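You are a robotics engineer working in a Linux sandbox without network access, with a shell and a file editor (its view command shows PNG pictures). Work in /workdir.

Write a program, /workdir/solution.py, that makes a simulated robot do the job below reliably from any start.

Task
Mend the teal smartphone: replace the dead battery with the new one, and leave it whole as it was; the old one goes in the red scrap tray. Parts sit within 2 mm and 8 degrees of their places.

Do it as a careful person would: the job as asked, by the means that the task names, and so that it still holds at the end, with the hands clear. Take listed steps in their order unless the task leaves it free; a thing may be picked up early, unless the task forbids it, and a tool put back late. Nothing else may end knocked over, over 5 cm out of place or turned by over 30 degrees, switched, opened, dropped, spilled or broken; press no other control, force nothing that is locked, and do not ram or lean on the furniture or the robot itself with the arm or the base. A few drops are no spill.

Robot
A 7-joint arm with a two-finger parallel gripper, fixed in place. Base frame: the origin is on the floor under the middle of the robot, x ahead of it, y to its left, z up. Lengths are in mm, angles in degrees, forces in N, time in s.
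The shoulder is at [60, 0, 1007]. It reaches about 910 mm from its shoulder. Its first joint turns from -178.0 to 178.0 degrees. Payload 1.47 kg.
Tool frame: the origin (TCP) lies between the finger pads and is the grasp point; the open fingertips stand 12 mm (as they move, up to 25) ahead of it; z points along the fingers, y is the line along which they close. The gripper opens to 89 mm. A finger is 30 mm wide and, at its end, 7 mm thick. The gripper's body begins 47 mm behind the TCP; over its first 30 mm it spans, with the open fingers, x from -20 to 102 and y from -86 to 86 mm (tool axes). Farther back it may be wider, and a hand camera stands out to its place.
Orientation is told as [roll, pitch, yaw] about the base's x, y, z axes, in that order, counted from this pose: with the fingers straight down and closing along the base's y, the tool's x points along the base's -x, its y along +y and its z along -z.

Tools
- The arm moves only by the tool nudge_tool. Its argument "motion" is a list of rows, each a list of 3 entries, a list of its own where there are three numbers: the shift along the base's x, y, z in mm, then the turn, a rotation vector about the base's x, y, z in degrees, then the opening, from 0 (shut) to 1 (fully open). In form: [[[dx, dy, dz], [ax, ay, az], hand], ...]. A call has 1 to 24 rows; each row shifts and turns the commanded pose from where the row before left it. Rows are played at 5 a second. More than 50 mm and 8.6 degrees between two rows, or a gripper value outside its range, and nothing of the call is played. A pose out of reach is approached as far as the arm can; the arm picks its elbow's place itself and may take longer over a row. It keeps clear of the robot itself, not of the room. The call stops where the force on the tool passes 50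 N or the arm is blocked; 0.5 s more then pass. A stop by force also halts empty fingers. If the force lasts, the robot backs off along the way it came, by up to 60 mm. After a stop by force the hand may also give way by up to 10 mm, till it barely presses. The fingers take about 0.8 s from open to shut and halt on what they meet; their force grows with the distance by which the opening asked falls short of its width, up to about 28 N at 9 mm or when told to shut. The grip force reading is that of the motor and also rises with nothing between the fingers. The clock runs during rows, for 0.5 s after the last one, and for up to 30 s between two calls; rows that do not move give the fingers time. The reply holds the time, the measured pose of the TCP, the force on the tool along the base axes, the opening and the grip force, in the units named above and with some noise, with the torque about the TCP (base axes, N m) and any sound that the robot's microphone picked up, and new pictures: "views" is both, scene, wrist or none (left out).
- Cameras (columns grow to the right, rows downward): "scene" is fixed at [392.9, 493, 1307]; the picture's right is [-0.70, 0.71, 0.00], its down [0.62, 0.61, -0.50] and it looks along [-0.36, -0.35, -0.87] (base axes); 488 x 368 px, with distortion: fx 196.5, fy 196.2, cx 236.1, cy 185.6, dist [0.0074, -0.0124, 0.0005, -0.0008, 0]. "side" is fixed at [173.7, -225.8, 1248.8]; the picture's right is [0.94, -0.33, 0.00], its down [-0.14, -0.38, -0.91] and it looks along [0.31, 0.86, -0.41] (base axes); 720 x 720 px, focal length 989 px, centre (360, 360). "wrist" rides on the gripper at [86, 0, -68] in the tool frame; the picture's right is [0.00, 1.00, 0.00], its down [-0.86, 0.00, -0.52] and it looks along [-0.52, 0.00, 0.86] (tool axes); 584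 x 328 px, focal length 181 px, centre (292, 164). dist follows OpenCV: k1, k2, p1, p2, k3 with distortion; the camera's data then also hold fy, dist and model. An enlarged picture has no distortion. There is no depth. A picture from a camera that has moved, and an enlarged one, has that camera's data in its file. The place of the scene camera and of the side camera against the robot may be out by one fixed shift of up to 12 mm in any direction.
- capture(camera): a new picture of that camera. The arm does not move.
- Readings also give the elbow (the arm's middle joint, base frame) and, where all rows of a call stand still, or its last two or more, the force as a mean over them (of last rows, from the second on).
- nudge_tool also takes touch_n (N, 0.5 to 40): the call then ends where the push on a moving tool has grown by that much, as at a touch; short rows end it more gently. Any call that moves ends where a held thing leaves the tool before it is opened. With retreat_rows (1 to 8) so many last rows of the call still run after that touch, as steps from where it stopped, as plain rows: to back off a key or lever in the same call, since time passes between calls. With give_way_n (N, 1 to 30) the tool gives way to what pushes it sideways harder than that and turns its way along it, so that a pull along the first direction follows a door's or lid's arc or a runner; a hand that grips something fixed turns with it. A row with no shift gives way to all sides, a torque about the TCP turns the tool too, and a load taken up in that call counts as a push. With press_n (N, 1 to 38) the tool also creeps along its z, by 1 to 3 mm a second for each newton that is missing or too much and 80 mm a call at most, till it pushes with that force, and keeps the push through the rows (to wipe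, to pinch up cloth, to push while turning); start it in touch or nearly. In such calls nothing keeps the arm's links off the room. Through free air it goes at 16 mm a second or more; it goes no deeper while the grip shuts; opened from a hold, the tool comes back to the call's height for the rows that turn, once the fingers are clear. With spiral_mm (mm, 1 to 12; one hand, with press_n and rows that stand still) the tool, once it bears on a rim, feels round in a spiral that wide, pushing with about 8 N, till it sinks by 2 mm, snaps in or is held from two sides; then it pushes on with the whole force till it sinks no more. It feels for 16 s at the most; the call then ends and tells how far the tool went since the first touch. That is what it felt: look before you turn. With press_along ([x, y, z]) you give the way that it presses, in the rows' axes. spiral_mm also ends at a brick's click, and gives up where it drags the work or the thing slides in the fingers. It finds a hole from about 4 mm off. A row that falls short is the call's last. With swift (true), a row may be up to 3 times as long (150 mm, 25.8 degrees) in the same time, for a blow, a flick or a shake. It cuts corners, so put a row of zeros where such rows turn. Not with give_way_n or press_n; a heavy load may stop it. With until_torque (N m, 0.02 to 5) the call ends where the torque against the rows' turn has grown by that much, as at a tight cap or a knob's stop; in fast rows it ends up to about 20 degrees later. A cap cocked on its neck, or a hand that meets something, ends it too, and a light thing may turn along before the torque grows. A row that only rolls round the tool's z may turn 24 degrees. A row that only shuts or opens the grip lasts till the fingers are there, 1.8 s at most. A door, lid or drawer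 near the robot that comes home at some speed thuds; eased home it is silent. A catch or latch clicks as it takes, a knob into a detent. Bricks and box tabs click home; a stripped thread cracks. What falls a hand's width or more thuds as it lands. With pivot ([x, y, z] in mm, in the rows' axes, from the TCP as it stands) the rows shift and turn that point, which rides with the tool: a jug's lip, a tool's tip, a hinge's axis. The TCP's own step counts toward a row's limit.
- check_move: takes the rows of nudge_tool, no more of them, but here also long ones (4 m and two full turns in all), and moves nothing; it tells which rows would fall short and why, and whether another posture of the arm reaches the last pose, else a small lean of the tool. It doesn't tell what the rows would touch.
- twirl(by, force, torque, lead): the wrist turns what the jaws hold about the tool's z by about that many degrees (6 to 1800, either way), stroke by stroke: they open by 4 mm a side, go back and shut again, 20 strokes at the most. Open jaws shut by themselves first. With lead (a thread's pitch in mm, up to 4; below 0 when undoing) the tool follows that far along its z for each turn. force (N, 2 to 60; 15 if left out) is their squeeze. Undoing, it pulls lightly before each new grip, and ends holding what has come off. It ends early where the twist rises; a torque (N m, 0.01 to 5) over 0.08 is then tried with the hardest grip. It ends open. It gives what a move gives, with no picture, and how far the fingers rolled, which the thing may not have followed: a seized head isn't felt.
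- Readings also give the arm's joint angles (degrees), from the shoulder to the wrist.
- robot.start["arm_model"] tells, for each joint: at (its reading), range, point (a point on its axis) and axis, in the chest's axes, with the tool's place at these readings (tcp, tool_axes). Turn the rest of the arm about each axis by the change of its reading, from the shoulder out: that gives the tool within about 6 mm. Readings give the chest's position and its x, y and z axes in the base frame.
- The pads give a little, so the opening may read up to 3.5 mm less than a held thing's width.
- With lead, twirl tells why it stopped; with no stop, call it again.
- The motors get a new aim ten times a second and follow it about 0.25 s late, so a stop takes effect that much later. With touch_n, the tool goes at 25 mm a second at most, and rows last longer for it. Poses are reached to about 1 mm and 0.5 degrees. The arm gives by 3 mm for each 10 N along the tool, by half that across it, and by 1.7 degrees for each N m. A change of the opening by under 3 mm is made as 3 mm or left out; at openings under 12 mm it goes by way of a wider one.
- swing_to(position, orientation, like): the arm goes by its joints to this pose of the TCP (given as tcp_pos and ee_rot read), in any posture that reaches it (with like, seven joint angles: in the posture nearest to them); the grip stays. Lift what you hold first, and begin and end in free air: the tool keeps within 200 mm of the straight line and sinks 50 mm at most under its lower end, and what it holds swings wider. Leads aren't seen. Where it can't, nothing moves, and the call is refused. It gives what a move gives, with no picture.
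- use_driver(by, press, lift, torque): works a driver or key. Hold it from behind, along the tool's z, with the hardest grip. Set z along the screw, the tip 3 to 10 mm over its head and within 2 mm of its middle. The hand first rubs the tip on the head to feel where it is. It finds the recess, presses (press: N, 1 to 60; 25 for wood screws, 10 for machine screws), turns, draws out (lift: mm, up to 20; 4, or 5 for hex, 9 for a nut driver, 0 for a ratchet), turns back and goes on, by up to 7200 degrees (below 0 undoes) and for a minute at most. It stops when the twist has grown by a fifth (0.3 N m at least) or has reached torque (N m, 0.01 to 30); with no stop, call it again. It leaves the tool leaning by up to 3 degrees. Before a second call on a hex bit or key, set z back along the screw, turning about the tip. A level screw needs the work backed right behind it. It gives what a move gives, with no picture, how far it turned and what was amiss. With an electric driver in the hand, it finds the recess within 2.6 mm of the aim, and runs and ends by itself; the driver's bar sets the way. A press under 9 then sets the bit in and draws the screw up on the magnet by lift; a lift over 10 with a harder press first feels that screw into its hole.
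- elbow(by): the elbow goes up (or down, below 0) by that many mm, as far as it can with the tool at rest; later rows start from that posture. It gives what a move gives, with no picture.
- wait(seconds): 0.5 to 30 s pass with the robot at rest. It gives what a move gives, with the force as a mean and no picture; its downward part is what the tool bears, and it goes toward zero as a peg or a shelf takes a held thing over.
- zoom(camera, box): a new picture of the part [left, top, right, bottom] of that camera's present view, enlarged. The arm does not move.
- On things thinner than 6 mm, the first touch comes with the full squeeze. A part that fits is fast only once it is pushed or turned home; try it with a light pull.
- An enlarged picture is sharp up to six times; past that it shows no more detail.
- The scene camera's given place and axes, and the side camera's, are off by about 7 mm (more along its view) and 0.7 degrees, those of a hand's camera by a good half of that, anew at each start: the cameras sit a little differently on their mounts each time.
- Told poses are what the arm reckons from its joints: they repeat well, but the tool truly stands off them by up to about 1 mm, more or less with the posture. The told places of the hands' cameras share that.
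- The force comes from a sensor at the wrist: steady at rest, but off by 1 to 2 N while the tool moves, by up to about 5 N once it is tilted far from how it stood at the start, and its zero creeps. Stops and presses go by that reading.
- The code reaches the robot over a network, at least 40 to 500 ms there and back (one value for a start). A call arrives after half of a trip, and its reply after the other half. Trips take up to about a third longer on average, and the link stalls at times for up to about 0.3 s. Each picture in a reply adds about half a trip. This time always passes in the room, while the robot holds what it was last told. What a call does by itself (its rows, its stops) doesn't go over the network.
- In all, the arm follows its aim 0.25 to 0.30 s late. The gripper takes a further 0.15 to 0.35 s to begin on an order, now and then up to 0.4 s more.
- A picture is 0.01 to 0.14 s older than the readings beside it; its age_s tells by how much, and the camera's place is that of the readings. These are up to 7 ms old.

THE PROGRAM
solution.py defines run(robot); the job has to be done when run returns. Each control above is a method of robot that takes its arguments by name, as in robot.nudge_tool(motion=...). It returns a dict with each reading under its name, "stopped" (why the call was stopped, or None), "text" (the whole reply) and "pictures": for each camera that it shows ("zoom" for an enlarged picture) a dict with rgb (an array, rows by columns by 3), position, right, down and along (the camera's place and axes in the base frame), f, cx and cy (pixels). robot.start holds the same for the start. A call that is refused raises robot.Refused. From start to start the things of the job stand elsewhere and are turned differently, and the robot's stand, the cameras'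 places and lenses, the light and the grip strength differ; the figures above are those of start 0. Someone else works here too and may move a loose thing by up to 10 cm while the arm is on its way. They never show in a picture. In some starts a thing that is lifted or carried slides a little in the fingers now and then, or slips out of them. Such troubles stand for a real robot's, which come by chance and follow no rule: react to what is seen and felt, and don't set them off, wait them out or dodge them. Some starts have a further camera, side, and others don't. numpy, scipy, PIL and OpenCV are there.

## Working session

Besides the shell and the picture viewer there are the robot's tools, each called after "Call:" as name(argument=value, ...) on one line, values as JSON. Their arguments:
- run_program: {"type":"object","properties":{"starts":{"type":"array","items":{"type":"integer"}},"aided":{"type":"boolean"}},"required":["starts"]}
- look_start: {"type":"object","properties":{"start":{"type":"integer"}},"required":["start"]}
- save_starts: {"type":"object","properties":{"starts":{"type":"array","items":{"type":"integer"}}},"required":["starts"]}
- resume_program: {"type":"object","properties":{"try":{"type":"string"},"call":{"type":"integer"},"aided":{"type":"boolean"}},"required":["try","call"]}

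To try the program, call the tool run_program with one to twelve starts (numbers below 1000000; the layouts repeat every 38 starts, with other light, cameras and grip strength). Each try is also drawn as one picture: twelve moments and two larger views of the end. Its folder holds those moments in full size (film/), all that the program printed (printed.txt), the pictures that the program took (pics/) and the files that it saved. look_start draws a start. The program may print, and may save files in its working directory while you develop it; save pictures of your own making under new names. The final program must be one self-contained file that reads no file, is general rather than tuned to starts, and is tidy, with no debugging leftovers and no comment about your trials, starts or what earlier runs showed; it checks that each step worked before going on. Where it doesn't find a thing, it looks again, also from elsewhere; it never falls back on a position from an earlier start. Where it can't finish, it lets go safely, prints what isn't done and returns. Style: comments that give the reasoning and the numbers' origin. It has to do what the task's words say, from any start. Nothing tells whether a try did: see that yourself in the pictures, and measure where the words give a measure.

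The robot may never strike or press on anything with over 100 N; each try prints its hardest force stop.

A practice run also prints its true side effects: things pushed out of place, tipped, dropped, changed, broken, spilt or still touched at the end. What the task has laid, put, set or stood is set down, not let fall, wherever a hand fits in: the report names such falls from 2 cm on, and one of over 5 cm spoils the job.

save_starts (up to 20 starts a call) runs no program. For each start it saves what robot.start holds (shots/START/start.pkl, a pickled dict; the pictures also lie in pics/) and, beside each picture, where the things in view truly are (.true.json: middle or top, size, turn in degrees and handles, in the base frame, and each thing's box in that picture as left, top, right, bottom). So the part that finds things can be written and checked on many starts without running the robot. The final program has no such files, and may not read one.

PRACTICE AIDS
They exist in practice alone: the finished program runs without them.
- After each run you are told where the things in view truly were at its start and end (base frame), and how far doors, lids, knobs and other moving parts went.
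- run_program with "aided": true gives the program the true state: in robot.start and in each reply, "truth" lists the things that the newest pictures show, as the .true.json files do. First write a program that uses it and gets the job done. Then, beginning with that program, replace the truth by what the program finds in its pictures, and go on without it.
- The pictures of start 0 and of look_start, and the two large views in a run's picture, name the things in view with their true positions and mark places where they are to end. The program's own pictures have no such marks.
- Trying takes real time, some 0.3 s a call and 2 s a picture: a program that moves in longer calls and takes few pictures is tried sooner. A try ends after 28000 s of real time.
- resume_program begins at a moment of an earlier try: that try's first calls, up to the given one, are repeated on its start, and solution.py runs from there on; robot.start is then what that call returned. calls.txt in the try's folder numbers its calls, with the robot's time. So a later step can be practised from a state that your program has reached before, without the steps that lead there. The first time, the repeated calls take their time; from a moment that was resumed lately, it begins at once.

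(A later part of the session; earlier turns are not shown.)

```bash
cd /workdir && cat src/30_vision.py
```

```text
# --------------------------------------------------------------------------
# Seeing. Colour patches say roughly where a thing is; fitting its edges in an
# enlarged picture then gives its pose to one or two tenths of a millimetre.
# --------------------------------------------------------------------------


BLUR = 0.22     # no edge is sharper than this: the parts' own are rounded

# How far a guess may be off: along x, y, z, then about them.
RESTING = (5, 5, 0.15, 0.2, 0.2, 4)     # on a support of known height
LYING = (5, 5, 4, 0.3, 0.3, 4)
ANYHOW = (6, 6, 8, 10, 10, 6)
HELD = (0.5, 2, 0.7, 1, 0.5, 0.7)
BOLTED = (1, 1, 0.3, 0.1, 0.1, 0.25)

# A fit makes up for some 15 degrees, so these cover all slants up to 60 degrees.
SLANTS = [apply(spin(way), (slant, 0, 0)) for slant, step in ((20, 60), (45, 45)) for way in range(0, 360, step)]


def camera_pose(picture):
    T = pose(picture["position"])
    axes = np.column_stack([picture[key] for key in ("right", "down", "along")])
    T[:3, :3] = Rotation.from_matrix(axes).as_matrix()
    return T


class View:
    """A picture with the pose of its camera."""

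    def __init__(self, picture, at, gains=np.ones(3)):
        # Clipping after the balance keeps burnt-out white white.
        self.rgb = np.minimum(picture["rgb"] * gains, 255 * gains.min()).astype(np.float32)
        self.pose = at
        self.eye = at[:3, 3]
        self.focal = picture["f"]
        self.centre = np.array([picture["cx"], picture["cy"]])

    def sample(self, points):
        """The colours at a grid of points in space, and which of them are in the picture."""
        p = apply(inv(self.pose), points)
        q = p[..., :2] / np.maximum(p[..., 2:], 1e-3) * self.focal + self.centre - 0.5
        seen = ((q >= 0) & (q <= np.array(self.rgb.shape[1::-1]) - 1)).all(-1) & (p[..., 2] > 0)
        q = (q * seen[..., None]).astype(np.float32)
        return cv2.remap(self.rgb, q[..., 0], q[..., 1], cv2.INTER_LINEAR), seen

    def colour_maps(self, points):
        rgb, seen = self.sample(points)
        hue, saturation, _ = cv2.split(cv2.cvtColor(rgb, cv2.COLOR_RGB2HSV))
        return {name: (seen & (abs(wrap(hue - middle)) <= spread)
                       & (saturation >= low) & (saturation <= high)).astype(np.float32)
                for name, (middle, spread, low, high) in COLOURS.items()}


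def grid(T, radius, cell):
    """Points on the square of that half width around a frame's origin, in its plane."""
    s = np.arange(-math.ceil(radius / cell), math.ceil(radius / cell) + 1) * cell
    x, y = np.meshgrid(s, s)
    return apply(T, np.dstack([x, y, 0 * x]))


def stamp(x, y, width, length, yaw, radius, cell):
    """A rectangle with soft borders, turned by yaw about the middle of a small grid."""
    p = grid(level((0, 0, 0), -yaw), radius, cell)
    inside = np.clip((np.array([width, length]) / 2 - abs(p[..., :2] - (x, y))) / cell + 0.5, 0, 1)
    return inside.prod(-1).astype(np.float32)


def search(view, thing, centre, radius, heights, count, slants=((0, 0, 0),)):
    """The poses near a point, best first, at which the picture has the thing's colours:
    so many for each of these heights and slants."""
    extent = max(math.hypot(abs(x) + w / 2, abs(y) + l / 2) for _, x, y, w, l, _ in thing.patches)
    cell = max(max(thing.size) / 30, radius / 120)
    yaws = np.arange(0, thing.period, 6)
    kernels = {}
    for colour, *shape, weight in thing.patches:
        # Turned by half a turn, since a convolution turns it back.
        patch = np.array([stamp(*shape, yaw + 180, extent, cell) for yaw in yaws])
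        kernels[colour] = kernels.get(colour, 0) + weight * patch / patch.sum((1, 2), keepdims=True)
    found, rim = [], math.ceil(extent / cell)
    for z, slant in product(heights, slants):
        plane = pose((*centre[:2], z), slant)
        points = grid(plane, radius + extent, cell)
        maps = view.colour_maps(points)
        scores = sum(signal.fftconvolve(maps[c][None], k, "valid", axes=(1, 2)) for c, k in kernels.items())
        points = points[rim:-rim, rim:-rim]
        best = scores.max(0) * (np.linalg.norm(points - plane[:3, 3], axis=-1) <= radius)
        for _ in range(count):
            i = np.unravel_index(best.argmax(), best.shape)
            if best[i] > 0.25:              # a perfect likeness scores about 1
                found.append((best[i], pose(points[i], slant) @ spin(yaws[scores[:, i[0], i[1]].argmax()])))
            best[np.linalg.norm(points - points[i], axis=-1) < extent / 2] = 0
    return [T for _, T in sorted(found, key=lambda f: -f[0])]


def silhouette(edges, T, eye):
    """Where edges show from the eye: a wall that faces it shows down to its foot. Returns
    points on the outline, the directions across and along it, and how far to trust each
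    point: a wall's foot lies in shadow and seems up to 0.4 mm off."""
    out, up = edges[:, 3:5] @ T[:3, :2].T, T[:3, 2]
    wall, fillet = edges[:, 5:6], edges[:, 6:7]
    along = np.cross(up, out)
    p = apply(T, edges[:, :3]) - fillet * (out + up)
    foot = (((eye - p) * out).sum(1, keepdims=True) > fillet) * np.maximum(wall - 2 * fillet, 0)
    p -= foot * up
    across = unit(np.cross(eye - p, along))
    across *= np.sign((across * out).sum(1, keepdims=True))
    return p + fillet * across, across, along, np.where(foot[:, 0] > 1.5, 0.1, 1)


def match(view, points, across, along, mixes, reach, pixel):
    """For each outline point, the offset (mm) and height of the best colour step within reach."""
    ds = max(0.8 * pixel, reach / 10, BLUR) / 2
    s = np.arange(-int(reach / ds) - 5, int(reach / ds) + 6) * ds
    profile, seen = 0, True
    for a in (-0.5, 0, 0.5):
        rgb, inside = view.sample((points + a * along)[:, None] + s[:, None] * across[:, None])
        profile = profile + (rgb * mixes[:, None]).sum(2) / 3
        seen = seen & inside.all(1)
    # Scaled by sigma * sqrt(2 pi), the derivative's peak is the height of the step.
    drop = -ndimage.gaussian_filter1d(profile, 2, axis=1, order=1) * 5
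    peaks = (drop[:, 1:-1] >= drop[:, :-2]) & (drop[:, 1:-1] > drop[:, 2:]) & (abs(s[1:-1]) <= reach)
    merit = peaks * drop[:, 1:-1] * np.exp(-0.5 * (s[1:-1] / reach) ** 2)
    k, i = merit.argmax(1) + 1, np.arange(len(points))
    before, peak, after = drop[i, k - 1], drop[i, k], drop[i, k + 1]
    between = np.clip(0.5 * (before - after) / np.minimum(before - 2 * peak + after, -1e-6), -1, 1)
    return s[k] + ds * between, peak * (merit.max(1) > 0) * seen


def fit(view, edges, guess, spread, reach=4.0):
    """The pose near a guess that lays the edges on the picture's, and the share that it
    lays there. spread: how far off the guess may be, along and about its own axes."""
    T, prior = guess, np.array(spread, float) ** -2
    pixel = np.linalg.norm(apply(guess, edges[:, :3]) - view.eye, axis=1).mean() / view.focal
    doubt = max(0.3, pixel)         # of one edge point
    for reach in np.maximum(reach * 0.62 ** np.arange(6), max(0.6, 2 * pixel)):
        points, across, along, trust = silhouette(edges, T, view.eye)
        offset, step = match(view, points, across, along, edges[:, 7:], reach, pixel)
        normal = across @ T[:3, :3]
        J = np.hstack([normal, np.radians(np.cross(apply(inv(T), points), normal))])
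        moved, x = numbers(inv(guess) @ T), np.zeros(6)
        for scale in np.maximum(reach / np.arange(1, 5), max(0.12, pixel / 2)):
            # Steps under 4 grey levels are grain. Stray matches lose weight round by round.
            w = trust * np.clip((step - 4) / 10, 0, 1) / (1 + ((offset - J @ x) / scale) ** 2) ** 2
            w /= doubt ** 2
            x = np.linalg.solve(J.T @ (J * w[:, None]) + np.diag(prior), J.T @ (w * offset) - prior * moved)
        T = T @ pose(x[:3], x[3:])
    return T, np.mean((step > 7) & (abs(offset - J @ x) < doubt))


def best(fits):
    return max(fits, key=lambda f: f[1], default=(None, 0))


def likeliest(fits):
    """Of fits in the order of their likelihood, a later one has to be clearly better."""
    found = (None, 0)
    for T, share in fits:
        if share > found[1] + 0.12:
            found = (T, share)
        if found[1] > 0.8:
            break
    return found


def recognise(view, thing, guesses, spread):
    """The best fit from these guesses, each in every quarter turn that looks different."""
    return best(fit(view, thing.edges, T @ spin(turn), spread, 6)
                for T in guesses for turn in range(0, thing.period, 90))


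def poses_near(view, thing, centre, radius, floor):
    """Fits of a thing near a point: flat on the floor, flat on something else, or aslant."""
    top = floor + thing.size[2]
    guesses = search(view, thing, centre, radius, top + np.array([0, 12, 24, 35]), 1)
    T, share = recognise(view, thing, guesses[:3], LYING)
    if T is not None:
        yield fit(view, thing.edges, at_height(flat(T), top), RESTING)
        tilted = fit(view, thing.edges, T, ANYHOW)
        yield (T, share) if slope_of(tilted[0]) < 3 or tilted[1] < share else tilted
    guesses = search(view, thing, centre, radius, floor + np.array([12, 24, 36]), 1, SLANTS)
    yield recognise(view, thing, guesses[:14], ANYHOW)
```

```bash
cd /workdir && cat src/40_arm.py src/45_holds.py
```

```text
# --------------------------------------------------------------------------
# The arm. The "hand" is the tool's frame turned so that it reads like a part:
# origin at the TCP, x along the jaws' travel, y toward the camera, z up.
# --------------------------------------------------------------------------

FULL_GAP = 88.9             # finger_gap with the jaws fully open
FINGER_HALF_WIDTH = 15
WRIST = 290                 # from the TCP back to the wrist
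REACH = 700                 # of the wrist from the shoulder, seen from above; it ends at 720 mm
SLIDING_FORCE = 6           # twice what a part without clips needs to slide into its seat
STILL = (np.zeros(3), np.zeros(3))


class Setback(Exception):
    """A step has not worked. It may be tried again."""


def finger_reach(gap):
    """How far the fingertips stand ahead of the TCP. The fingers swing on 55 mm
    links, which gives the data sheet's 12 mm when open and 25 mm when shut."""
    return math.sqrt(55 ** 2 - (gap / 2 - 9) ** 2) - 29.7


def hand_points(gap):
    """Points on the outside of the hand, from the data sheet and pictures of it. The first
    are the fingertips; then come the fingers, links, body, camera and wrist."""
    side, tip = gap / 2, -finger_reach(gap)
    right = [*product(side + np.array([0, 3.5, 7]), range(-15, 16, 5), [tip]),
             *product(side + np.array([0, 14]), (-15, 0, 15), tip + np.array([12, 25, 40])),
             (side + 48, 0, 55), (50, -22, 45), (50, 32, 45), (18, -58, 80), (15, 102, 65),
             *product([50], (-50, 50), (200, WRIST))]
    return np.vstack([right, np.multiply(right, (-1, 1, 1))])


class Arm:
    def __init__(self, robot):
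        self.robot = robot
        self.snapped = False
        self.note(robot.start)
        self.opening = min(1.0, self.gap / FULL_GAP)
        self.held, self.width = None, 0     # the part in the fingers and its width between them
        self.fallen = set()                 # parts that may have come to lie any way
        self.tare = self.force
        self.shoulder = np.add(robot.start["chest position"], (60, 0, 0))
        self.lens = robot.start["pictures"]["wrist"]
        self.camera = inv(self.hand) @ camera_pose(self.lens)   # on the hand; calibrated later
        self.gains = np.ones(3)                                 # white balance

    def note(self, reply):
        tool = pose(reply["tcp_pos"])
        tool[:3, :3] = Rotation.from_euler("xyz", reply["ee_rot"], degrees=True).as_matrix()
        self.hand = tool @ spin(90)
        self.gap = reply["finger_gap"]
        self.force = np.array(reply.get("mean force", reply["wrist_force"]))
        self.joints = np.array(reply["joint angles"])
        self.snapped |= "snap" in str(reply.get("heard"))

    def play(self, steps, **options):
        """Plays (shift, turn) steps. False if the arm was stopped on the way."""
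        rows = [[list(map(float, d)), list(map(float, w)), self.opening] for d, w in steps]
        for first in range(0, len(rows), 24):
            reply = self.robot.nudge_tool(motion=rows[first:first + 24], **options)
            self.note(reply)
            if self.held and (not self.fits(self.width) or "left the tool" in reply["text"]):
                self.fallen.add(self.held)
                self.held = None
                raise Setback("it slipped out of the fingers")
            if "out of reach" in reply["text"]:
                raise Setback("the arm does not reach that far")
            if reply["stopped"]:
                return False
        return True

    def fits(self, width):
        """Whether the jaws stand at this width. The pads give by up to 3.5 mm."""
        return -4 < self.gap - width < 2.5

    def bearing(self, T):
        x, y = T[:2, 3] - self.shoulder[:2]
        return math.degrees(math.atan2(y, x))

    def distance(self, points):
        return np.linalg.norm(points[..., :2] - self.shoulder[:2], axis=-1)

    def last_joint(self, hand):
        """About the angle of the last joint with the hand at a pose."""
        return wrap(self.bearing(hand) - yaw_of(hand) - 90)

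    def reaches(self, hand):
        """Past a slope of 62 degrees the wrist's housing would come down to the things on the bench."""
        return (self.distance(apply(hand, WRIST * UP)) < REACH + 12 and slope_of(hand) < 62
                and abs(self.last_joint(hand)) < 160)

    def move(self, goal, step=40.0, rest=1, **options):
        """A straight move. It turns the way round that keeps the last joint in its range."""
        start = self.hand
        yaw = wrap(yaw_of(goal) - yaw_of(start))
        roll = self.joints[6] + wrap(self.bearing(goal) - self.bearing(start)) - yaw
        yaw += roll - wrap(roll)
        lean = turn_of(inv(spin(yaw) @ start) @ goal)
        way = goal[:3, 3] - start[:3, 3]
        n = math.ceil(max(np.linalg.norm(way) / step, (abs(yaw) + np.linalg.norm(lean)) / 8, 1))
        path = [spin(yaw * k / n) @ start @ pose(turn=lean * k / n) for k in range(n + 1)]
        steps = [(way / n, turn_of(b @ inv(a))) for a, b in zip(path, path[1:])]
        return self.play(steps + [STILL] * rest, **options)

    def go(self, goal, step=40.0):
        if not self.move(goal, step):
            raise Setback("the arm was stopped on its way")

    def untwist(self):
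        """Brings the elbow back over the line from shoulder to hand. It wanders some 20 degrees
        a round trip, and from far out it may whip round when the hand nears the robot. Each
        swing takes back 30 degrees at most, which keeps the (upright) hand within about 10 mm."""
        for _ in range(6):
            q = self.joints
            if abs(q[2]) < 10:
                return
            upright = (self.bearing(self.hand), q[1] * math.cos(math.radians(q[2])), 0, q[3], 0, q[5],
                       self.last_joint(self.hand))
            like = q + (upright - q) * min(1, 30 / abs(q[2]))
            angles = Rotation.from_matrix((self.hand @ spin(-90))[:3, :3]).as_euler("xyz", degrees=True)
            try:
                self.note(self.robot.swing_to(position=self.hand[:3, 3].tolist(),
                                              orientation=angles.tolist(), like=like.tolist()))
            except self.robot.Refused:
                return

    def rise(self, z, step=40.0):
        if self.hand[2, 3] < z - 2:
            self.go(at_height(self.hand, z), step)

    def feel(self, goal, step):
        """Moves toward a goal in steps of this size; True if it meets something first. The
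        force reading wavers by 1 to 2 N in motion, so a touch counts when it comes twice."""
        for _ in range(8):
            before = self.hand[:3, 3]
            if self.move(goal, step, rest=0, touch_n=2.5):
                return False
            if np.linalg.norm(self.hand[:3, 3] - before) < 1:
                break
            step = 1
        return True

    def settle(self, goal, tolerance):
        """Homes in on a pose. The joints move in steps that are up to 1 mm at the hand,
        so correcting the whole error at once would overshoot."""
        for _ in range(6):
            error, turn = goal[:3, 3] - self.hand[:3, 3], turn_of(goal @ inv(self.hand))
            if (abs(error) <= tolerance).all() and np.linalg.norm(turn) < 0.3:
                return
            self.play([(0.65 * error, 0.65 * turn)])

    def push(self, force, lowest, highest):
        """Pushes down with up to this force, until a clip snaps or the TCP is at its lowest,
        but only lightly above the highest. Returns the height reached, with the load taken off.

        The arm gives 3 mm per 10 N along the tool and 1.5 mm across it. Following most of
        the side force lets a part slide down its chamfers and leaves it unstrained."""
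        self.snapped = False
        for _ in range(40):
            load = self.force - self.tare
            limit = force if self.hand[2, 3] < highest else SLIDING_FORCE
            if load[2] >= limit or self.snapped or self.hand[2, 3] <= lowest:
                break
            down = np.clip((limit - load[2]) / 4, 1, 2) if load[2] > 3 else 1
            self.play([((*0.12 * load[:2], -down), np.zeros(3)), STILL, STILL])
        height = self.hand[2, 3]
        for _ in range(20):
            load = self.force - self.tare
            if load[2] < 2.5:
                break
            self.play([((*0.12 * load[:2], np.clip(load[2] / 3.5, 1, 5)), np.zeros(3)), STILL, STILL])
        return height

    def zero_force(self):
        self.play([STILL] * 2)
        self.tare = self.force

    def set_gap(self, gap):
        self.held = None
        self.opening = float(np.clip(gap / FULL_GAP, 0, 1))
        self.play([STILL] * 2)

    def wide_view(self):
        picture = self.robot.capture(camera="wrist")["pictures"]["wrist"]
        return View(picture, self.hand @ self.camera, self.gains)

    def close_view(self, points):
        """The closest picture (six times at most) that holds these points."""
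        size = np.array(self.lens["rgb"].shape[1::-1])
        p = apply(inv(self.hand @ self.camera), points)
        q = p[:, :2] / np.maximum(p[:, 2:], 1) * self.lens["f"] + (self.lens["cx"], self.lens["cy"])
        q = np.clip(q, 0, size)
        half = size * np.clip((np.ptp(q, axis=0) / size).max(), 1 / 6, 1) / 2
        middle = np.clip((q.min(0) + q.max(0)) / 2, half, size - half)
        box = [int(round(b)) for b in (*(middle - half), *(middle + half))]
        picture = self.robot.zoom(camera="wrist", box=box)["pictures"]["zoom"]
        return View(picture, self.hand @ self.camera, self.gains)


# --------------------------------------------------------------------------
# Ways to hold a part. Only the usual hold fits into the phone; the others are
# for a part that has slipped or been moved to where the usual one has no room.
# --------------------------------------------------------------------------

FINGER_PLAY = 4.5   # between each open finger and the part
FINGER_ROOM = 13    # that play and a finger's thickness
TIP_LEAN = 60       # a face-down part is taken with the hand leaned this far one way,
TIP_TURN = 110      # and put down 20 degrees past upright, with the hand leaned the other way


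@dataclass(eq=False)
class Hold:
    hand: np.ndarray    # in the part's frame
    width: float        # between the jaws
    turn: int = 0       # of the jaws' line against the part's x
    cost: float = 0     # 0 for the usual hold


def hold_on(part, turn, lean, along):
    """The hold with the hand so turned and leaned, at that place (-1 to 1) along the part.
    Upright fingers may stand out over its end; of leaned ones only a corner takes it."""
    width, length = part.size[:2]
    middle = 0
    if turn % 180:
        width, length, middle = length + part.tab, width, part.tab / 2
    offset = along * (0.375 * length + (0 if lean else 10))
    leaned = pose(turn=(lean, 0, 0))
    lowest = apply(leaned, (0, -FINGER_HALF_WIDTH * np.sign(lean), -finger_reach(width)))
    hand = level((0, middle, 0), turn) @ shifted(leaned, (0, offset, -part.depth) - lowest)
    usual = (turn, lean, along) == (0, part.lean, 0)
    return Hold(hand, width, turn, 0 if usual else 3 + abs(lean) / 60 + abs(along) / 2)


def unlike(hand, other):
    """About how far (mm) the fingers of two hand poses are apart, either way round."""
    between = inv(hand) @ other
    return np.linalg.norm(between[:3, 3]) + slope_of(between) / 3 + 40 * (1 - abs(between[0, 0]))


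def usual_hold(part):
    return hold_on(part, 0, part.lean, 0)


def all_holds(part):
    ways = product(range(0, 360, 90), range(-45, 61, 15), (0, -0.5, 0.5, -1, 1))
    holds = [hold_on(part, *way) for way in ways]
    return [hold for hold in holds if hold.width + 2 * FINGER_PLAY <= FULL_GAP]


def tipping_holds(part):
    """Holds at either end, by which a part can be stood on its other end."""
    turns = (180, 0) if part.size[1] > part.size[0] else (90, 270)
    return [replace(hold_on(part, turn, TIP_LEAN, -1), cost=-3) for turn in turns]


def tipped(part, hold):
    """The pose in which a face-down part is let go so that it falls over onto its back, in
    the frame that it then has. The hand's camera stays 10 mm above the floor."""
    T = spin(hold.turn + 180) @ pose((0, -max(part.size) / 3, 0), (-TIP_TURN, 0, 0)) @ spin(-hold.turn)
    lowest = min(apply(T, part.corners())[:, 2].min(),
                 apply(T @ hold.hand, hand_points(hold.width))[:, 2].min() - CLUTTER)
    return shifted(T, -(lowest + part.size[2]) * UP)
```

```bash
cd /workdir && wc src/*.py && head -c 29000 src/50_job.py
```

```text
   78   194  1630 src/10_geom.py
  162  1302  8326 src/20_parts.py
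  183  1353  9210 src/30_vision.py
  201  1201  9625 src/40_arm.py
   65   451  2930 src/45_holds.py
  601  3587 29100 src/50_job.py
 1290  8088 60821 total
# --------------------------------------------------------------------------
# The job.
# --------------------------------------------------------------------------

HOVER = 50          # TCP over the phone's top when empty: even leaned fingers clear it by 20 mm
CARRY = 5           # a carried part's underside over the phone's top: 44 mm over the mat
BACK = 30           # parts are put no farther back than this, to keep the hand off the leaflet
MAP_CELL = 2        # of the map of the mat
TRIES = 8

# Hand poses (see Job.beside) that show the whole mat, each past other sides of the things on it.
LOOKOUTS = [(70, 45, 140, 0), (170, -30, 140, 0), (30, -110, 140, 0), (130, 20, 140, -90)]

# Where to aim, off the seat's middle, while a part does not go in.
AIMS = [(0, 0, 0), (0, 0.8, 0), (0, -0.8, 0), (0.8, 0, 0), (-0.8, 0, 0)]


class Job:
    def __init__(self, robot):
        self.robot = robot
        self.arm = Arm(robot)
        self.phone = None       # the phone's frame
        self.tray = None
        self.green = np.ones((1, 1), bool)      # the map: where the mat was seen bare
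        self.places = {}        # where each part's upper side was last known to be
        self.face_down = set()
        self.hold = None        # how the held part was taken
        self.grip = None        # its pose in the hand
        self.failed = []        # hand poses at which taking it has not worked

    @property
    def top(self):
        return self.phone[2, 3]

    @property
    def mat(self):
        return self.top - PHONE_HEIGHT

    def seat(self, part):
        return self.phone @ pose(part.seat)

    def gate(self, part):
        return self.seat(part) @ level(*part.gate)

    def beside(self, x, y, z, yaw=0):
        """A pose in the phone's frame, with x counted toward the robot."""
        side = np.sign(apply(inv(self.phone), self.arm.shoulder)[0])
        return self.phone @ level((side * x, y, z), yaw)

    # ---- Getting to know the bench ----

    def spot_phone(self):
        """Looks for the phone from where the hand is. The leaflet's drawings have its colour,
        but no mat around them and not its size, so each candidate's edges are checked."""
        arm = self.arm
        for rough in search(arm.wide_view(), PHONE, arm.shoulder, 850, [BENCH + PHONE_HEIGHT], 3):
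            view = arm.close_view(apply(rough, COVER.corners(30)))
            heights = rough[2, 3] + np.arange(-60, 61, 20)
            guesses = search(view, COVER, rough[:3, 3], 90, heights, 1)[:3]
            T, share = recognise(view, COVER, guesses, (8, 8, 20, 0.5, 0.5, 5))
            if share > 0.6:
                return flat(T)
        return None

    def find_phone(self):
        arm = self.arm
        arm.set_gap(FULL_GAP)
        self.phone = self.spot_phone()
        if self.phone is None:
            # Look again toward what the fixed camera takes for the phone, then to either side.
            scene = self.robot.capture(camera="scene")["pictures"]["scene"]
            hints = search(View(scene, camera_pose(scene)), PHONE, arm.shoulder, 850,
                           [BENCH + PHONE_HEIGHT], 1)
            ahead = arm.bearing(hints[0] if hints else arm.hand)
            for bearing in ahead + np.array([0, -15, 15, -35]):
                point = apply(level(arm.shoulder, bearing), (400, 0, 0))
                arm.go(level((*point[:2], arm.hand[2, 3]), yaw_of(arm.hand)))
                self.phone = self.spot_phone()
                if self.phone is not None:
                    break
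            else:
                raise Setback("the phone is not to be seen")
        # Come in high, over the phone's lower end and the robot's side, away from the leaflet.
        arm.go(level((*self.beside(80, -40, 0)[:2, 3], arm.hand[2, 3]), yaw_of(arm.hand)))
        # Most of the ring from 100 to 130 mm around the phone is bare mat.
        points = grid(at_height(self.phone, self.mat), 130, 4)
        rgb, seen = self.look_out(0).sample(points)
        ring = seen & (np.linalg.norm(points - points.mean((0, 1)), axis=-1) > 100)
        greener = rgb[..., 1] / (rgb[..., [0, 2]].mean(-1) + 1)
        mat = ring & (greener > np.median(greener[ring]))
        arm.gains = arm.gains * MAT_RGB / np.median(rgb[mat], axis=0)

    def look_out(self, k):
        """The view from one of the lookouts."""
        self.lift_hand()
        self.arm.go(self.beside(*LOOKOUTS[k]))
        self.arm.untwist()
        return self.arm.wide_view()

    def lift_hand(self):
        """Takes the empty hand up, sets it upright and opens its fingers out of the picture."""
        arm = self.arm
        arm.rise(self.top + HOVER)
        if slope_of(arm.hand) > 5:
            arm.go(flat(arm.hand))
        if arm.gap < FULL_GAP - 3:
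            arm.set_gap(FULL_GAP)

    def calibrate(self):
        """The camera sits several mm off its told place. Views of the cover with the hand
        turned and shifted give all of that error but its height; a touch gives the height."""
        arm, hands, seen = self.arm, [], []
        for x, y, yaw in ((0, -45, 0), (0, 0, -45), (0, 0, 45), (25, 0, 0), (0, 0, 0)):
            arm.go(self.beside(x, y, HOVER + 15, yaw))
            view = arm.close_view(apply(self.phone, COVER.corners(14)))
            guesses = search(view, COVER, self.phone[:3, 3], 25, self.top + np.array([-10, 0, 10]), 1)
            T, share = recognise(view, COVER, guesses[:2], (8, 8, 15, 1, 1, 5))
            if share > 0.65:
                hands.append(arm.hand)
                seen.append(inv(view.pose) @ fit(view, COVER.edges, T, ANYHOW, 1)[0])
        if len(seen) < 4:
            raise Setback("the cover is not to be made out from close by")
        top = self.touch(self.phone, 25)

        def misfit(x):
            """Each view's disagreement with a camera and a phone pose, over its usual scatter."""
            camera, phone = arm.camera @ pose(x[:3], x[3:6]), level((*x[6:8], top), x[8])
            errors = [numbers(inv(phone) @ hand @ camera @ T) for hand, T in zip(hands, seen)]
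            return np.r_[np.ravel(errors / np.array([0.2, 0.2, 0.3, 0.12, 0.25, 0.2])), x[3:6] / 0.5]

        x = least_squares(misfit, np.r_[np.zeros(6), self.phone[:2, 3], yaw_of(self.phone)]).x
        if abs(misfit(x)).max() > 8:
            raise Setback("the views of the cover disagree")
        arm.camera, self.phone = arm.camera @ pose(x[:3], x[3:6]), level((*x[6:8], top), x[8])
        self.places = {part: self.seat(part) for part in (COVER, COIL, BRACKET, DEAD_BATTERY)}

    def touch(self, T, doubt):
        """The height of the surface at a frame's origin, felt with the shut fingers."""
        arm, reach = self.arm, finger_reach(0)
        arm.go(at_height(T, max(T[2, 3] + reach + doubt, self.top + HOVER - 10)))
        arm.set_gap(0)
        arm.zero_force()
        if not (arm.feel(shifted(T, (reach + 3) * UP), 2.5)
                or arm.feel(shifted(T, (reach - doubt) * UP), 1.5)):
            raise Setback("there is nothing to be felt where the part should be")
        return arm.hand[2, 3] - reach

    # ---- Finding things ----

    def hover(self, part, T):
        """Takes the hand over a part as for the usual hold; turned or nearer where that is out
        of reach or too close to the leaflet."""
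        arm, hold = self.arm, usual_hold(part)
        if abs(arm.joints[2]) > 35:         # the elbow has wandered; it is put right up there
            self.look_out(0)
        self.lift_hand()
        inward = apply(spin(arm.bearing(T)), (-1, 0, 0))
        for nearer, turn in product(range(0, 200, 40), (0, -90, 90, 180)):
            hand = shifted(at_height(flat(T) @ spin(turn) @ hold.hand, self.top + HOVER), nearer * inward)
            if self.clash(hand, hold.width, self.green) == 0:
                arm.go(hand)
                return
        raise Setback("the hand cannot get over it")

    def measure(self, part, guess):
        """A part's pose in a close view, how well that fits, and whether it lies face down."""
        view = self.arm.close_view(apply(guess, part.corners(14)))
        found = best(fit(view, part.edges, guess, RESTING, reach) for reach in (1.5, 4))
        if found[1] > 0.8:
            return (*found, False)
        centre, radius = found[0][:3, 3], 12
        if found[1] < 0.55:
            view, radius = self.arm.close_view(apply(guess, part.corners(40))), 50
        found = likeliest(chain([found], poses_near(view, part, centre, radius, self.mat)))
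        if part.back and found[1] < 0.8:
            T, share = likeliest(poses_near(view, part.face_down(), centre, radius, self.mat))
            if share > 0.65:
                # The marks on its face are at least 0.4 of its edges; face down they are missing.
                found = likeliest([found, recognise(view, part, [T], ANYHOW)])
                if share > found[1] + 0.25:
                    return T, share, True
        return (*found, False)

    def sight(self, part, guess):
        """Measures a part from right above it. The share is 0 if it is not about there."""
        for _ in range(3):
            self.hover(part, guess)
            T, share, face_down = self.measure(part, guess)
            if share < 0.4 or not self.may_lie_at(T):
                return guess, 0, False
            T = shifted(T, max(0, self.mat - apply(T, part.corners())[:, 2].min() - 1) * UP)
            # A part that looks the same both ways round is taken to have turned the lesser way.
            period = (part.face_down() if face_down else part).period
            if abs(wrap(yaw_of(T) - yaw_of(guess))) > period / 2:
                T = T @ spin(180)
            off = inv(flat(guess)) @ flat(T)
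            if np.linalg.norm(off[:3, 3]) < 8 and abs(yaw_of(off)) < 10:
                break
            guess = T
        return T, share, face_down

    def may_lie_at(self, T):
        """Rules out look-alikes: the leaflet's drawings, and the clamps' bright jaws."""
        x, y, _ = apply(inv(self.phone), T[:3, 3])
        on_clamp = abs(x) < 12 and 60 < abs(y) < 85 and slope_of(T) < 5 and T[2, 3] < self.top - 4
        return y < LEAFLET + 20 and not on_clamp and self.arm.distance(T[:3, 3]) < REACH + 120

    def candidates(self, part):
        """Places to try: where it last was, then whatever looks like it from there and
        from each lookout."""
        views = (self.look_out(k) for k in range(len(LOOKOUTS)))
        if part in self.places:
            yield self.places[part]
            views = chain([self.arm.wide_view()], views)
        heights = self.mat + part.size[2] + np.array([0, 24])
        for view in views:
            for look in [part, part.face_down()] if part.back else [part]:
                yield from [*filter(self.may_lie_at, search(view, look, self.phone[:3, 3], 330, heights, 3))][:3]

    def locate(self, part):
        """Takes the first clear sighting, or a fair one where the part was left; failing
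        that, the best of all."""
        tried, sightings = [], []
        for guess in self.candidates(part):
            if any(np.linalg.norm((guess - T)[:2, 3]) < 15 for T in tried):
                continue
            T, share, face_down = self.sight(part, guess)
            tried += [guess, T]
            sightings.append((T, share))
            as_left = part in self.places and np.linalg.norm((T - self.places[part])[:3, 3]) < 4
            if share > (0.45 if as_left and part not in self.arm.fallen else 0.75):
                break
        else:
            T, share = best(sightings)
            if share:
                T, share, face_down = self.sight(part, T)
            if share < 0.45:
                raise Setback("it is not to be seen")
        self.places[part] = T
        if part.back:
            self.note_side(part, face_down)
        return T

    def note_side(self, part, face_down):
        self.face_down.discard(part)
        if face_down and part is not DEAD_BATTERY:      # scrap may lie either way up
            self.face_down.add(part)

    def see_tray(self, view):
        """Notes where the tray seems to be; True if its rim is clearly there."""
        guesses = search(view, TRAY, self.phone[:3, 3], 330, [self.mat + TRAY.size[2]], 2)
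        T, share = recognise(view, TRAY, guesses, RESTING)
        if T is not None:
            self.tray = T
        return share > 0.55

    def see_board(self):
        """The phone's frame as seen now: the arm's reckoning varies by up to 1 mm with its posture."""
        view = self.arm.close_view(apply(self.phone, [(x, y, -4) for x in (-30, 30) for y in (30, 60)]))
        T, share = fit(view, BOARD, self.phone, BOLTED, 1.5)
        return T if share > 0.4 else self.phone

    def see_grip(self, part):
        """Measures how the part sits in the fingers, where it may have slid or swung."""
        expected = self.arm.hand @ self.grip
        view = self.arm.close_view(apply(expected, part.corners(6)))
        T, share = fit(view, part.edges, expected, HELD, 1.5)
        slides = [pose((0, y, z), (swing, 0, 0))
                  for y in (-5, 0, 5) for z in (0, -2.5) for swing in (-14, -7, 0, 7, 14)]
        other, better = best(fit(view, part.edges, expected @ s, HELD, 3) for s in slides if share < 0.8)
        if better > share + 0.2:
            T, share = other, better
        if share > 0.4:
            self.grip = inv(self.arm.hand) @ T
        return share > 0.4

    # ---- Room for the parts and the hand ----

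    def map_points(self):
        return grid(at_height(self.phone, self.mat), 280, MAP_CELL)

    def bare_mat(self, view):
        return ndimage.median_filter(view.colour_maps(self.map_points())["mat"], 3) > 0

    def survey(self):
        """Maps the mat. What one view finds hidden behind a thing, another shows."""
        self.green = np.any([self.bare_mat(self.look_out(k)) for k in range(3)], axis=0)

    def clash(self, hand, width, green):
        """How badly the open hand would meet things at a pose: 0 if not at all, about 1
        with a fingertip's corner on something, 30 with a whole fingertip."""
        if not self.arm.reaches(hand):
            return math.inf
        points = apply(hand, hand_points(width + 2 * FINGER_PLAY))
        x, y, _ = apply(inv(self.phone), points).T
        cell = np.clip(np.round(np.array([y, x]) / MAP_CELL).astype(int) + len(green) // 2, 0, len(green) - 1)
        ground = np.where(green[tuple(cell)], 0, CLUTTER)
        if self.tray is not None:
            outside = (abs(apply(inv(self.tray), points)[:, :2]) - np.divide(TRAY.size[:2], 2)).max(1)
            ground = np.select([outside < -7, outside < 2], [TRAY_FLOOR, TRAY.size[2]], ground)
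        for w, l in FIXTURE:
            ground[(abs(x) < w / 2) & (abs(y) < l / 2)] = FIXTURE_HEIGHT
        ground = np.maximum(ground, (y - LEAFLET) / 0.7)
        return np.sum(np.maximum(self.mat + ground - points[:, 2], 0) ** 2) / 50

    def choose_hold(self, part):
        """The hold with the most room on a part that has just been located."""
        T = self.places[part]
        off = inv(self.seat(part)) @ T
        if np.linalg.norm(off[:3, 3]) < 3 and slope_of(off) < 3 and part not in self.face_down:
            return usual_hold(part)
        view = self.arm.wide_view()
        self.see_tray(view)
        green = self.bare_mat(view)

        def cost(hold):
            hand = T @ hold.hand
            askew = (hand[2, 0] / 0.2) ** 2         # with one finger lower, that one meets the floor
            again = sum(12 * math.exp(-unlike(hand, other) / 12) for other in self.failed)
            return hold.cost + self.clash(hand, hold.width, green) + askew + slope_of(hand) / 45 + again

        return min(all_holds(part) + tipping_holds(part) * (part in self.face_down), key=cost)

    def free_spot(self, part, near, holds):
        """A place to lay a part, near a pose and with room for these holds. The margin
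        around it is cut where room is short."""
        points = self.map_points()
        labels, _ = ndimage.label(self.green)
        bare = labels == np.bincount(labels[self.green]).argmax()
        # Beyond the mat's border no part is laid, but the fingers may stand there.
        border = cv2.convexHull(cv2.findNonZero(bare.astype(np.uint8)))
        whole = cv2.fillConvexPoly(np.zeros(bare.shape, np.uint8), border, 1)
        taken = ndimage.binary_erosion(whole, iterations=2) & ~bare
        for other, T in self.places.items():
            if other is not part:           # the fingers have to get at the others again
                x, y, _ = abs(apply(inv(T), points)).transpose(2, 0, 1)
                taken |= (x < other.size[0] / 2) & (y < other.size[1] / 2 + other.tab)
                taken |= (x < other.size[0] / 2 + FINGER_ROOM) & (y < FINGER_HALF_WIDTH)
        x, y, _ = apply(inv(self.phone), points).transpose(2, 0, 1)
        taken |= (abs(x) < FOOT[0] / 2) & (abs(y) < FOOT[1] / 2)
        allowed = (self.arm.distance(points) < REACH) & (y < BACK) & (np.round([x, y]) % 4 == 0).all(0)

        def meets(obstacles, width, length, yaw):
            return signal.fftconvolve(obstacles, stamp(0, 0, width, length, yaw, 96, MAP_CELL), "same") > 0.5

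        def spots(margin):
            w, l, h = part.size
            for yaw in range(0, 180, 15):
                free = ~(meets(taken | ~bare, w + 2 * margin, l + 2 * (part.tab + margin), yaw)
                         | meets(taken, w + 2 * (FINGER_ROOM + margin), 2 * (FINGER_HALF_WIDTH + margin), yaw))
                yield from product(points[allowed & free] + h * UP, yaw_of(self.phone) + yaw + np.array([0, 180]))

        origin, heading = near[:3, 3], yaw_of(near)
        for margin in (15, 10, 6, 3, 1):
            for point, yaw in sorted(spots(margin), key=lambda s: math.dist(s[0], origin) + abs(wrap(s[1] - heading)) / 3):
                spot = level(point, yaw)
                if all(self.clash(spot @ hold.hand, hold.width, ~taken) < 0.5 for hold in holds):
                    return spot
        raise Setback("there is no free place on the mat")

    # ---- Handling ----

    def take(self, part):
        """Picks up a part that has just been located."""
        arm, T, hold = self.arm, self.places[part], self.choose_hold(part)
        goal = T @ hold.hand
        self.failed.append(goal)
        out = unit(UP - goal[2, 0] * goal[:3, 0])       # upward, but with each finger in its plane
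        arm.set_gap(hold.width + 2 * FINGER_PLAY)
        start = shifted(goal, (arm.hand - goal)[2, 3] / out[2] * out)
        if hold.cost:
            arm.go(flat(start))         # turned upright, the hand does not swing its wrist wide
        arm.go(start)
        above = shifted(goal, (part.depth + 3) * out)
        if arm.feel(above, 5):
            raise Setback("something is in the fingers' way")
        arm.settle(above, (0.45, 0.45, 1))
        if not arm.feel(goal, 2) or arm.hand[2, 3] < goal[2, 3] + 1:
            arm.settle(goal, (1, 1, 0.4))
        elif arm.hand[2, 3] > goal[2, 3] + part.depth - 2:
            raise Setback("the fingers do not get down beside it")
        arm.set_gap(0)
        if not arm.fits(hold.width):
            arm.set_gap(max(arm.gap, hold.width) + 2 * FINGER_PLAY)
            raise Setback("the fingers did not close on it")
        arm.held, arm.width, self.hold, self.grip = part, hold.width, hold, inv(arm.hand) @ T
        # Squeezing frees the clips, so it comes out with no pull to speak of.
        if not arm.move(shifted(arm.hand, 9 * UP), 3, rest=0, touch_n=20):
            arm.set_gap(hold.width + 2 * FINGER_PLAY)
            raise Setback("it does not come away")
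        self.failed = []

    def carry(self, part, T):
        """Takes the held part over a place, no higher than it takes to pass over the phone."""
        arm, goal = self.arm, T @ inv(self.grip)
        way = [goal]
        if self.hold.cost and abs(wrap(yaw_of(goal) - yaw_of(arm.hand))) > 25:
            way = [flat(arm.hand), flat(goal), goal]
        body = np.vstack([apply(self.grip, part.corners()), hand_points(arm.width)])
        z = self.top + CARRY - min((body @ hand[2, :3]).min() for hand in [arm.hand] + way)
        try:
            arm.rise(z, 20)
            for hand in way:
                arm.go(at_height(hand, z), 25)
        finally:
            self.places[part] = at_height(flat(arm.hand @ self.grip), self.mat + part.size[2])

    def release(self):
        self.arm.set_gap(self.arm.width + 2 * FINGER_PLAY)
        self.arm.go(shifted(self.arm.hand, 12 * UP), 6)

    def set_down(self, part, T):
        """Lowers the held part until it touches, and lets go unless that is too early.
        How it sits in the fingers is known less well in an unusual hold."""
        arm = self.arm
        self.carry(part, T)
        doubt = 3.5 if self.hold.cost == 0 and self.see_grip(part) else 10
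        goal = T @ inv(self.grip)
        if not arm.feel(shifted(goal, doubt * UP), 5):
            arm.feel(shifted(goal, -4 * UP), 1.5)
        if arm.hand[2, 3] > goal[2, 3] + doubt:
            self.green &= np.linalg.norm(self.map_points() - T[:3, 3], axis=-1) > 25
            raise Setback("the place is not free")
        self.release()

    def put_aside(self, part):
        """Lays the held part on a free place, turning it face up if it was taken for that."""
        arm, tipping = self.arm, self.hold.cost < 0
        at_release = tipped(part, self.hold) if tipping else np.eye(4)
        then = tipping_holds(part)[0] if part in self.face_down and not tipping else usual_hold(part)
        here = arm.hand @ self.grip
        leaving = self.hold.cost == 0 and np.linalg.norm((here - self.seat(part))[:3, 3]) < 25
        spot = self.free_spot(part, self.gate(part) if leaving else here,
                              [Hold(at_release @ self.hold.hand, arm.width), then])
        if leaving:
            self.carry(part, self.gate(part))
        self.set_down(part, spot @ at_release)
        self.places[part] = spot
        if tipping:
            arm.fallen.add(part)
        if not self.on_mat(part):
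            raise Setback("it does not lie flat on the mat")
        if self.side_in_doubt(part):
            # Face down, the bracket is hollow between its ribs.
            self.note_side(part, self.touch(self.places[part], 6) < self.mat + part.size[2] / 2)
            self.locate(part)
        arm.fallen.discard(part)

    def on_mat(self, part):
        T = self.locate(part)
        return T[2, 3] < self.mat + part.size[2] + 2 and slope_of(T) < 3

    def side_in_doubt(self, part):
        return part in self.arm.fallen and not part.back

    def fetch(self, part):
        """Gets a part that has just been located into the usual hold, face up. One that
        lies too awkwardly for that is first laid out afresh."""
        for _ in range(4):
            self.take(part)
            if self.hold.cost == 0 and part not in self.face_down and not self.side_in_doubt(part):
                return
            self.put_aside(part)
        raise Setback("it cannot be got into the usual hold")

    # ---- The steps. Each begins with empty fingers, from whatever an earlier try has left. ----

    def park(self, part):
        self.survey()
        if not self.on_mat(part) or part in self.arm.fallen:
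            self.take(part)
            self.put_aside(part)

    def in_tray(self, part):
        corners = apply(inv(self.tray) @ self.locate(part), part.corners())
        return (abs(corners[:, :2]) < np.divide(TRAY.size[:2], 2)).all() and corners[:, 2].max() < -5

    def tray_spot(self, part):
        """Square to the tray and across the phone, which keeps the camera off the leaflet."""
        yaw = yaw_of(self.phone) - 90 + wrap(yaw_of(self.tray) - yaw_of(self.phone), 90)
        return level((*self.tray[:2, 3], self.mat), yaw) @ pose((0, -part.tab / 2, TRAY_FLOOR + part.size[2]))

    def scrap(self, part):
        if not any(self.see_tray(self.look_out(k)) for k in range(len(LOOKOUTS))):
            raise Setback("the tray is not to be seen")
        if self.in_tray(part):
            return
        self.fetch(part)
        for _ in range(4):          # the tray may be moved while the hand is on its way
            aim = self.tray
            self.carry(part, self.tray_spot(part))
            if self.see_tray(self.arm.wide_view()) and np.linalg.norm((self.tray - aim)[:2, 3]) < 10:
                break
        else:
            raise Setback("the tray is not under the hand")
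        self.set_down(part, self.tray_spot(part))
        self.places[part] = self.tray_spot(part)
        if not self.in_tray(part):
            raise Setback("it is not in the tray")

    def install(self, part):
        self.locate(part)
        self.fetch(part)
        self.carry(part, self.gate(part))
        if not any(self.insert(part, aim) for aim in AIMS):
            raise Setback("it does not go down into its seat")
        self.places[part] = self.seat(part)
        self.release()
        self.check_seat(part)

    def insert(self, part, aim):
        """Lowers the held part into its seat and pushes it home; False if it stays high."""
        arm = self.arm
        # Right over its seat the cover would hide the board.
        self.carry(part, self.seat(part) @ pose((0, -42 if part is COVER else 0, 0)))
        seat = self.see_board() @ pose(part.seat)
        if part is COVER:
            self.carry(part, seat)
        if not self.see_grip(part):
            raise Setback("it is not to be made out in the fingers")
        # The fingertips have 1.2 mm to the floor; a swing of 4 degrees takes 1 mm of that.
        off = self.hold.hand @ self.grip
        if abs(off[1, 3]) > part.room or off[2, 3] > 1 or np.linalg.norm(turn_of(off)) > 4:
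            raise Setback("it sits askew in the fingers")
        goal = seat @ pose(aim) @ inv(self.grip)
        above = shifted(goal, (part.size[2] + 1.5) * UP)
        arm.feel(above, 3)
        arm.settle(above, (0.3, 0.3, 1))
        arm.zero_force()
        arm.feel(shifted(goal, 1.5 * UP), 1)
        return self.press_home(part, goal[2, 3])

    def press_home(self, part, z):
        """Pushes on a part that is home with the TCP at that height. Before its clips catch,
        it stands up to 1.6 mm high; if it is well above that, it is on a rim and is not forced."""
        highest = z + (2.6 if part.snap else 1.2)
        height = self.arm.push(part.snap or SLIDING_FORCE, z - 2, highest)
        return self.arm.snapped or height < highest

    def check_seat(self, part):
        """Sees that the part is in its place, and feels that it is all the way down."""
        T, share, _ = self.sight(part, self.seat(part))
        if share < 0.45:
            raise Setback("it is not in the phone")
        self.places[part] = T
        seat = self.seat(part) if part is COVER else self.see_board() @ pose(part.seat)
        off = inv(seat) @ T
        if np.linalg.norm(off[:2, 3]) > 1.6 or abs(wrap(yaw_of(off), part.period)) > 3:
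            raise Setback("it lies beside its seat")
        limit = self.seat(part)[2, 3] + 0.8
        if self.touch(seat, 5) > limit:
            self.press_home(part, seat[2, 3] + finger_reach(0))
            if self.touch(seat, 5) > limit:
                raise Setback("it stands proud of its seat")

    def persist(self, what, step, *parts):
        """Does a step, trying again after a setback. False if no try works."""
        for _ in range(TRIES):
            try:
                if self.arm.held:
                    self.put_aside(self.arm.held)
                step(*parts)
                print("Done:", what)
                return True
            except Setback as setback:
                print(f"Setback ({what}): {setback}")
        return False

    def stand_clear(self):
        if self.phone is not None:
            self.arm.rise(self.top + 130)

    def let_go(self):
        """The last resort for a part that cannot be put aside: it is lowered where it is."""
        self.arm.feel(shifted(self.arm.hand, -80 * UP), 2)
        self.arm.set_gap(FULL_GAP)
        self.stand_clear()


def run(robot):
    job = Job(robot)
    # The leaflet's order.
    steps = [
        ("find the phone", job.find_phone),
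        ("calibrate the hand camera", job.calibrate),
        ("take off the cover", job.park, COVER),
        ("take out the coil plate", job.park, COIL),
        ("take out the connector bracket", job.park, BRACKET),
        ("put the dead battery in the scrap tray", job.scrap, DEAD_BATTERY),
        ("fit the new battery", job.install, NEW_BATTERY),
        ("refit the connector bracket", job.install, BRACKET),
        ("refit the coil plate", job.install, COIL),
        ("refit the cover", job.install, COVER),
    ]
    for k, step in enumerate(steps):
        if not job.persist(*step):
            print("Not done:", "; ".join(what for what, *_ in steps[k:]))
            break
    if not job.persist("stand 
```

```bash
cd /workdir && tail -c +29001 src/50_job.py
```

```text
clear", job.stand_clear) and job.arm.held:
        with suppress(Setback):
            job.let_go()
```

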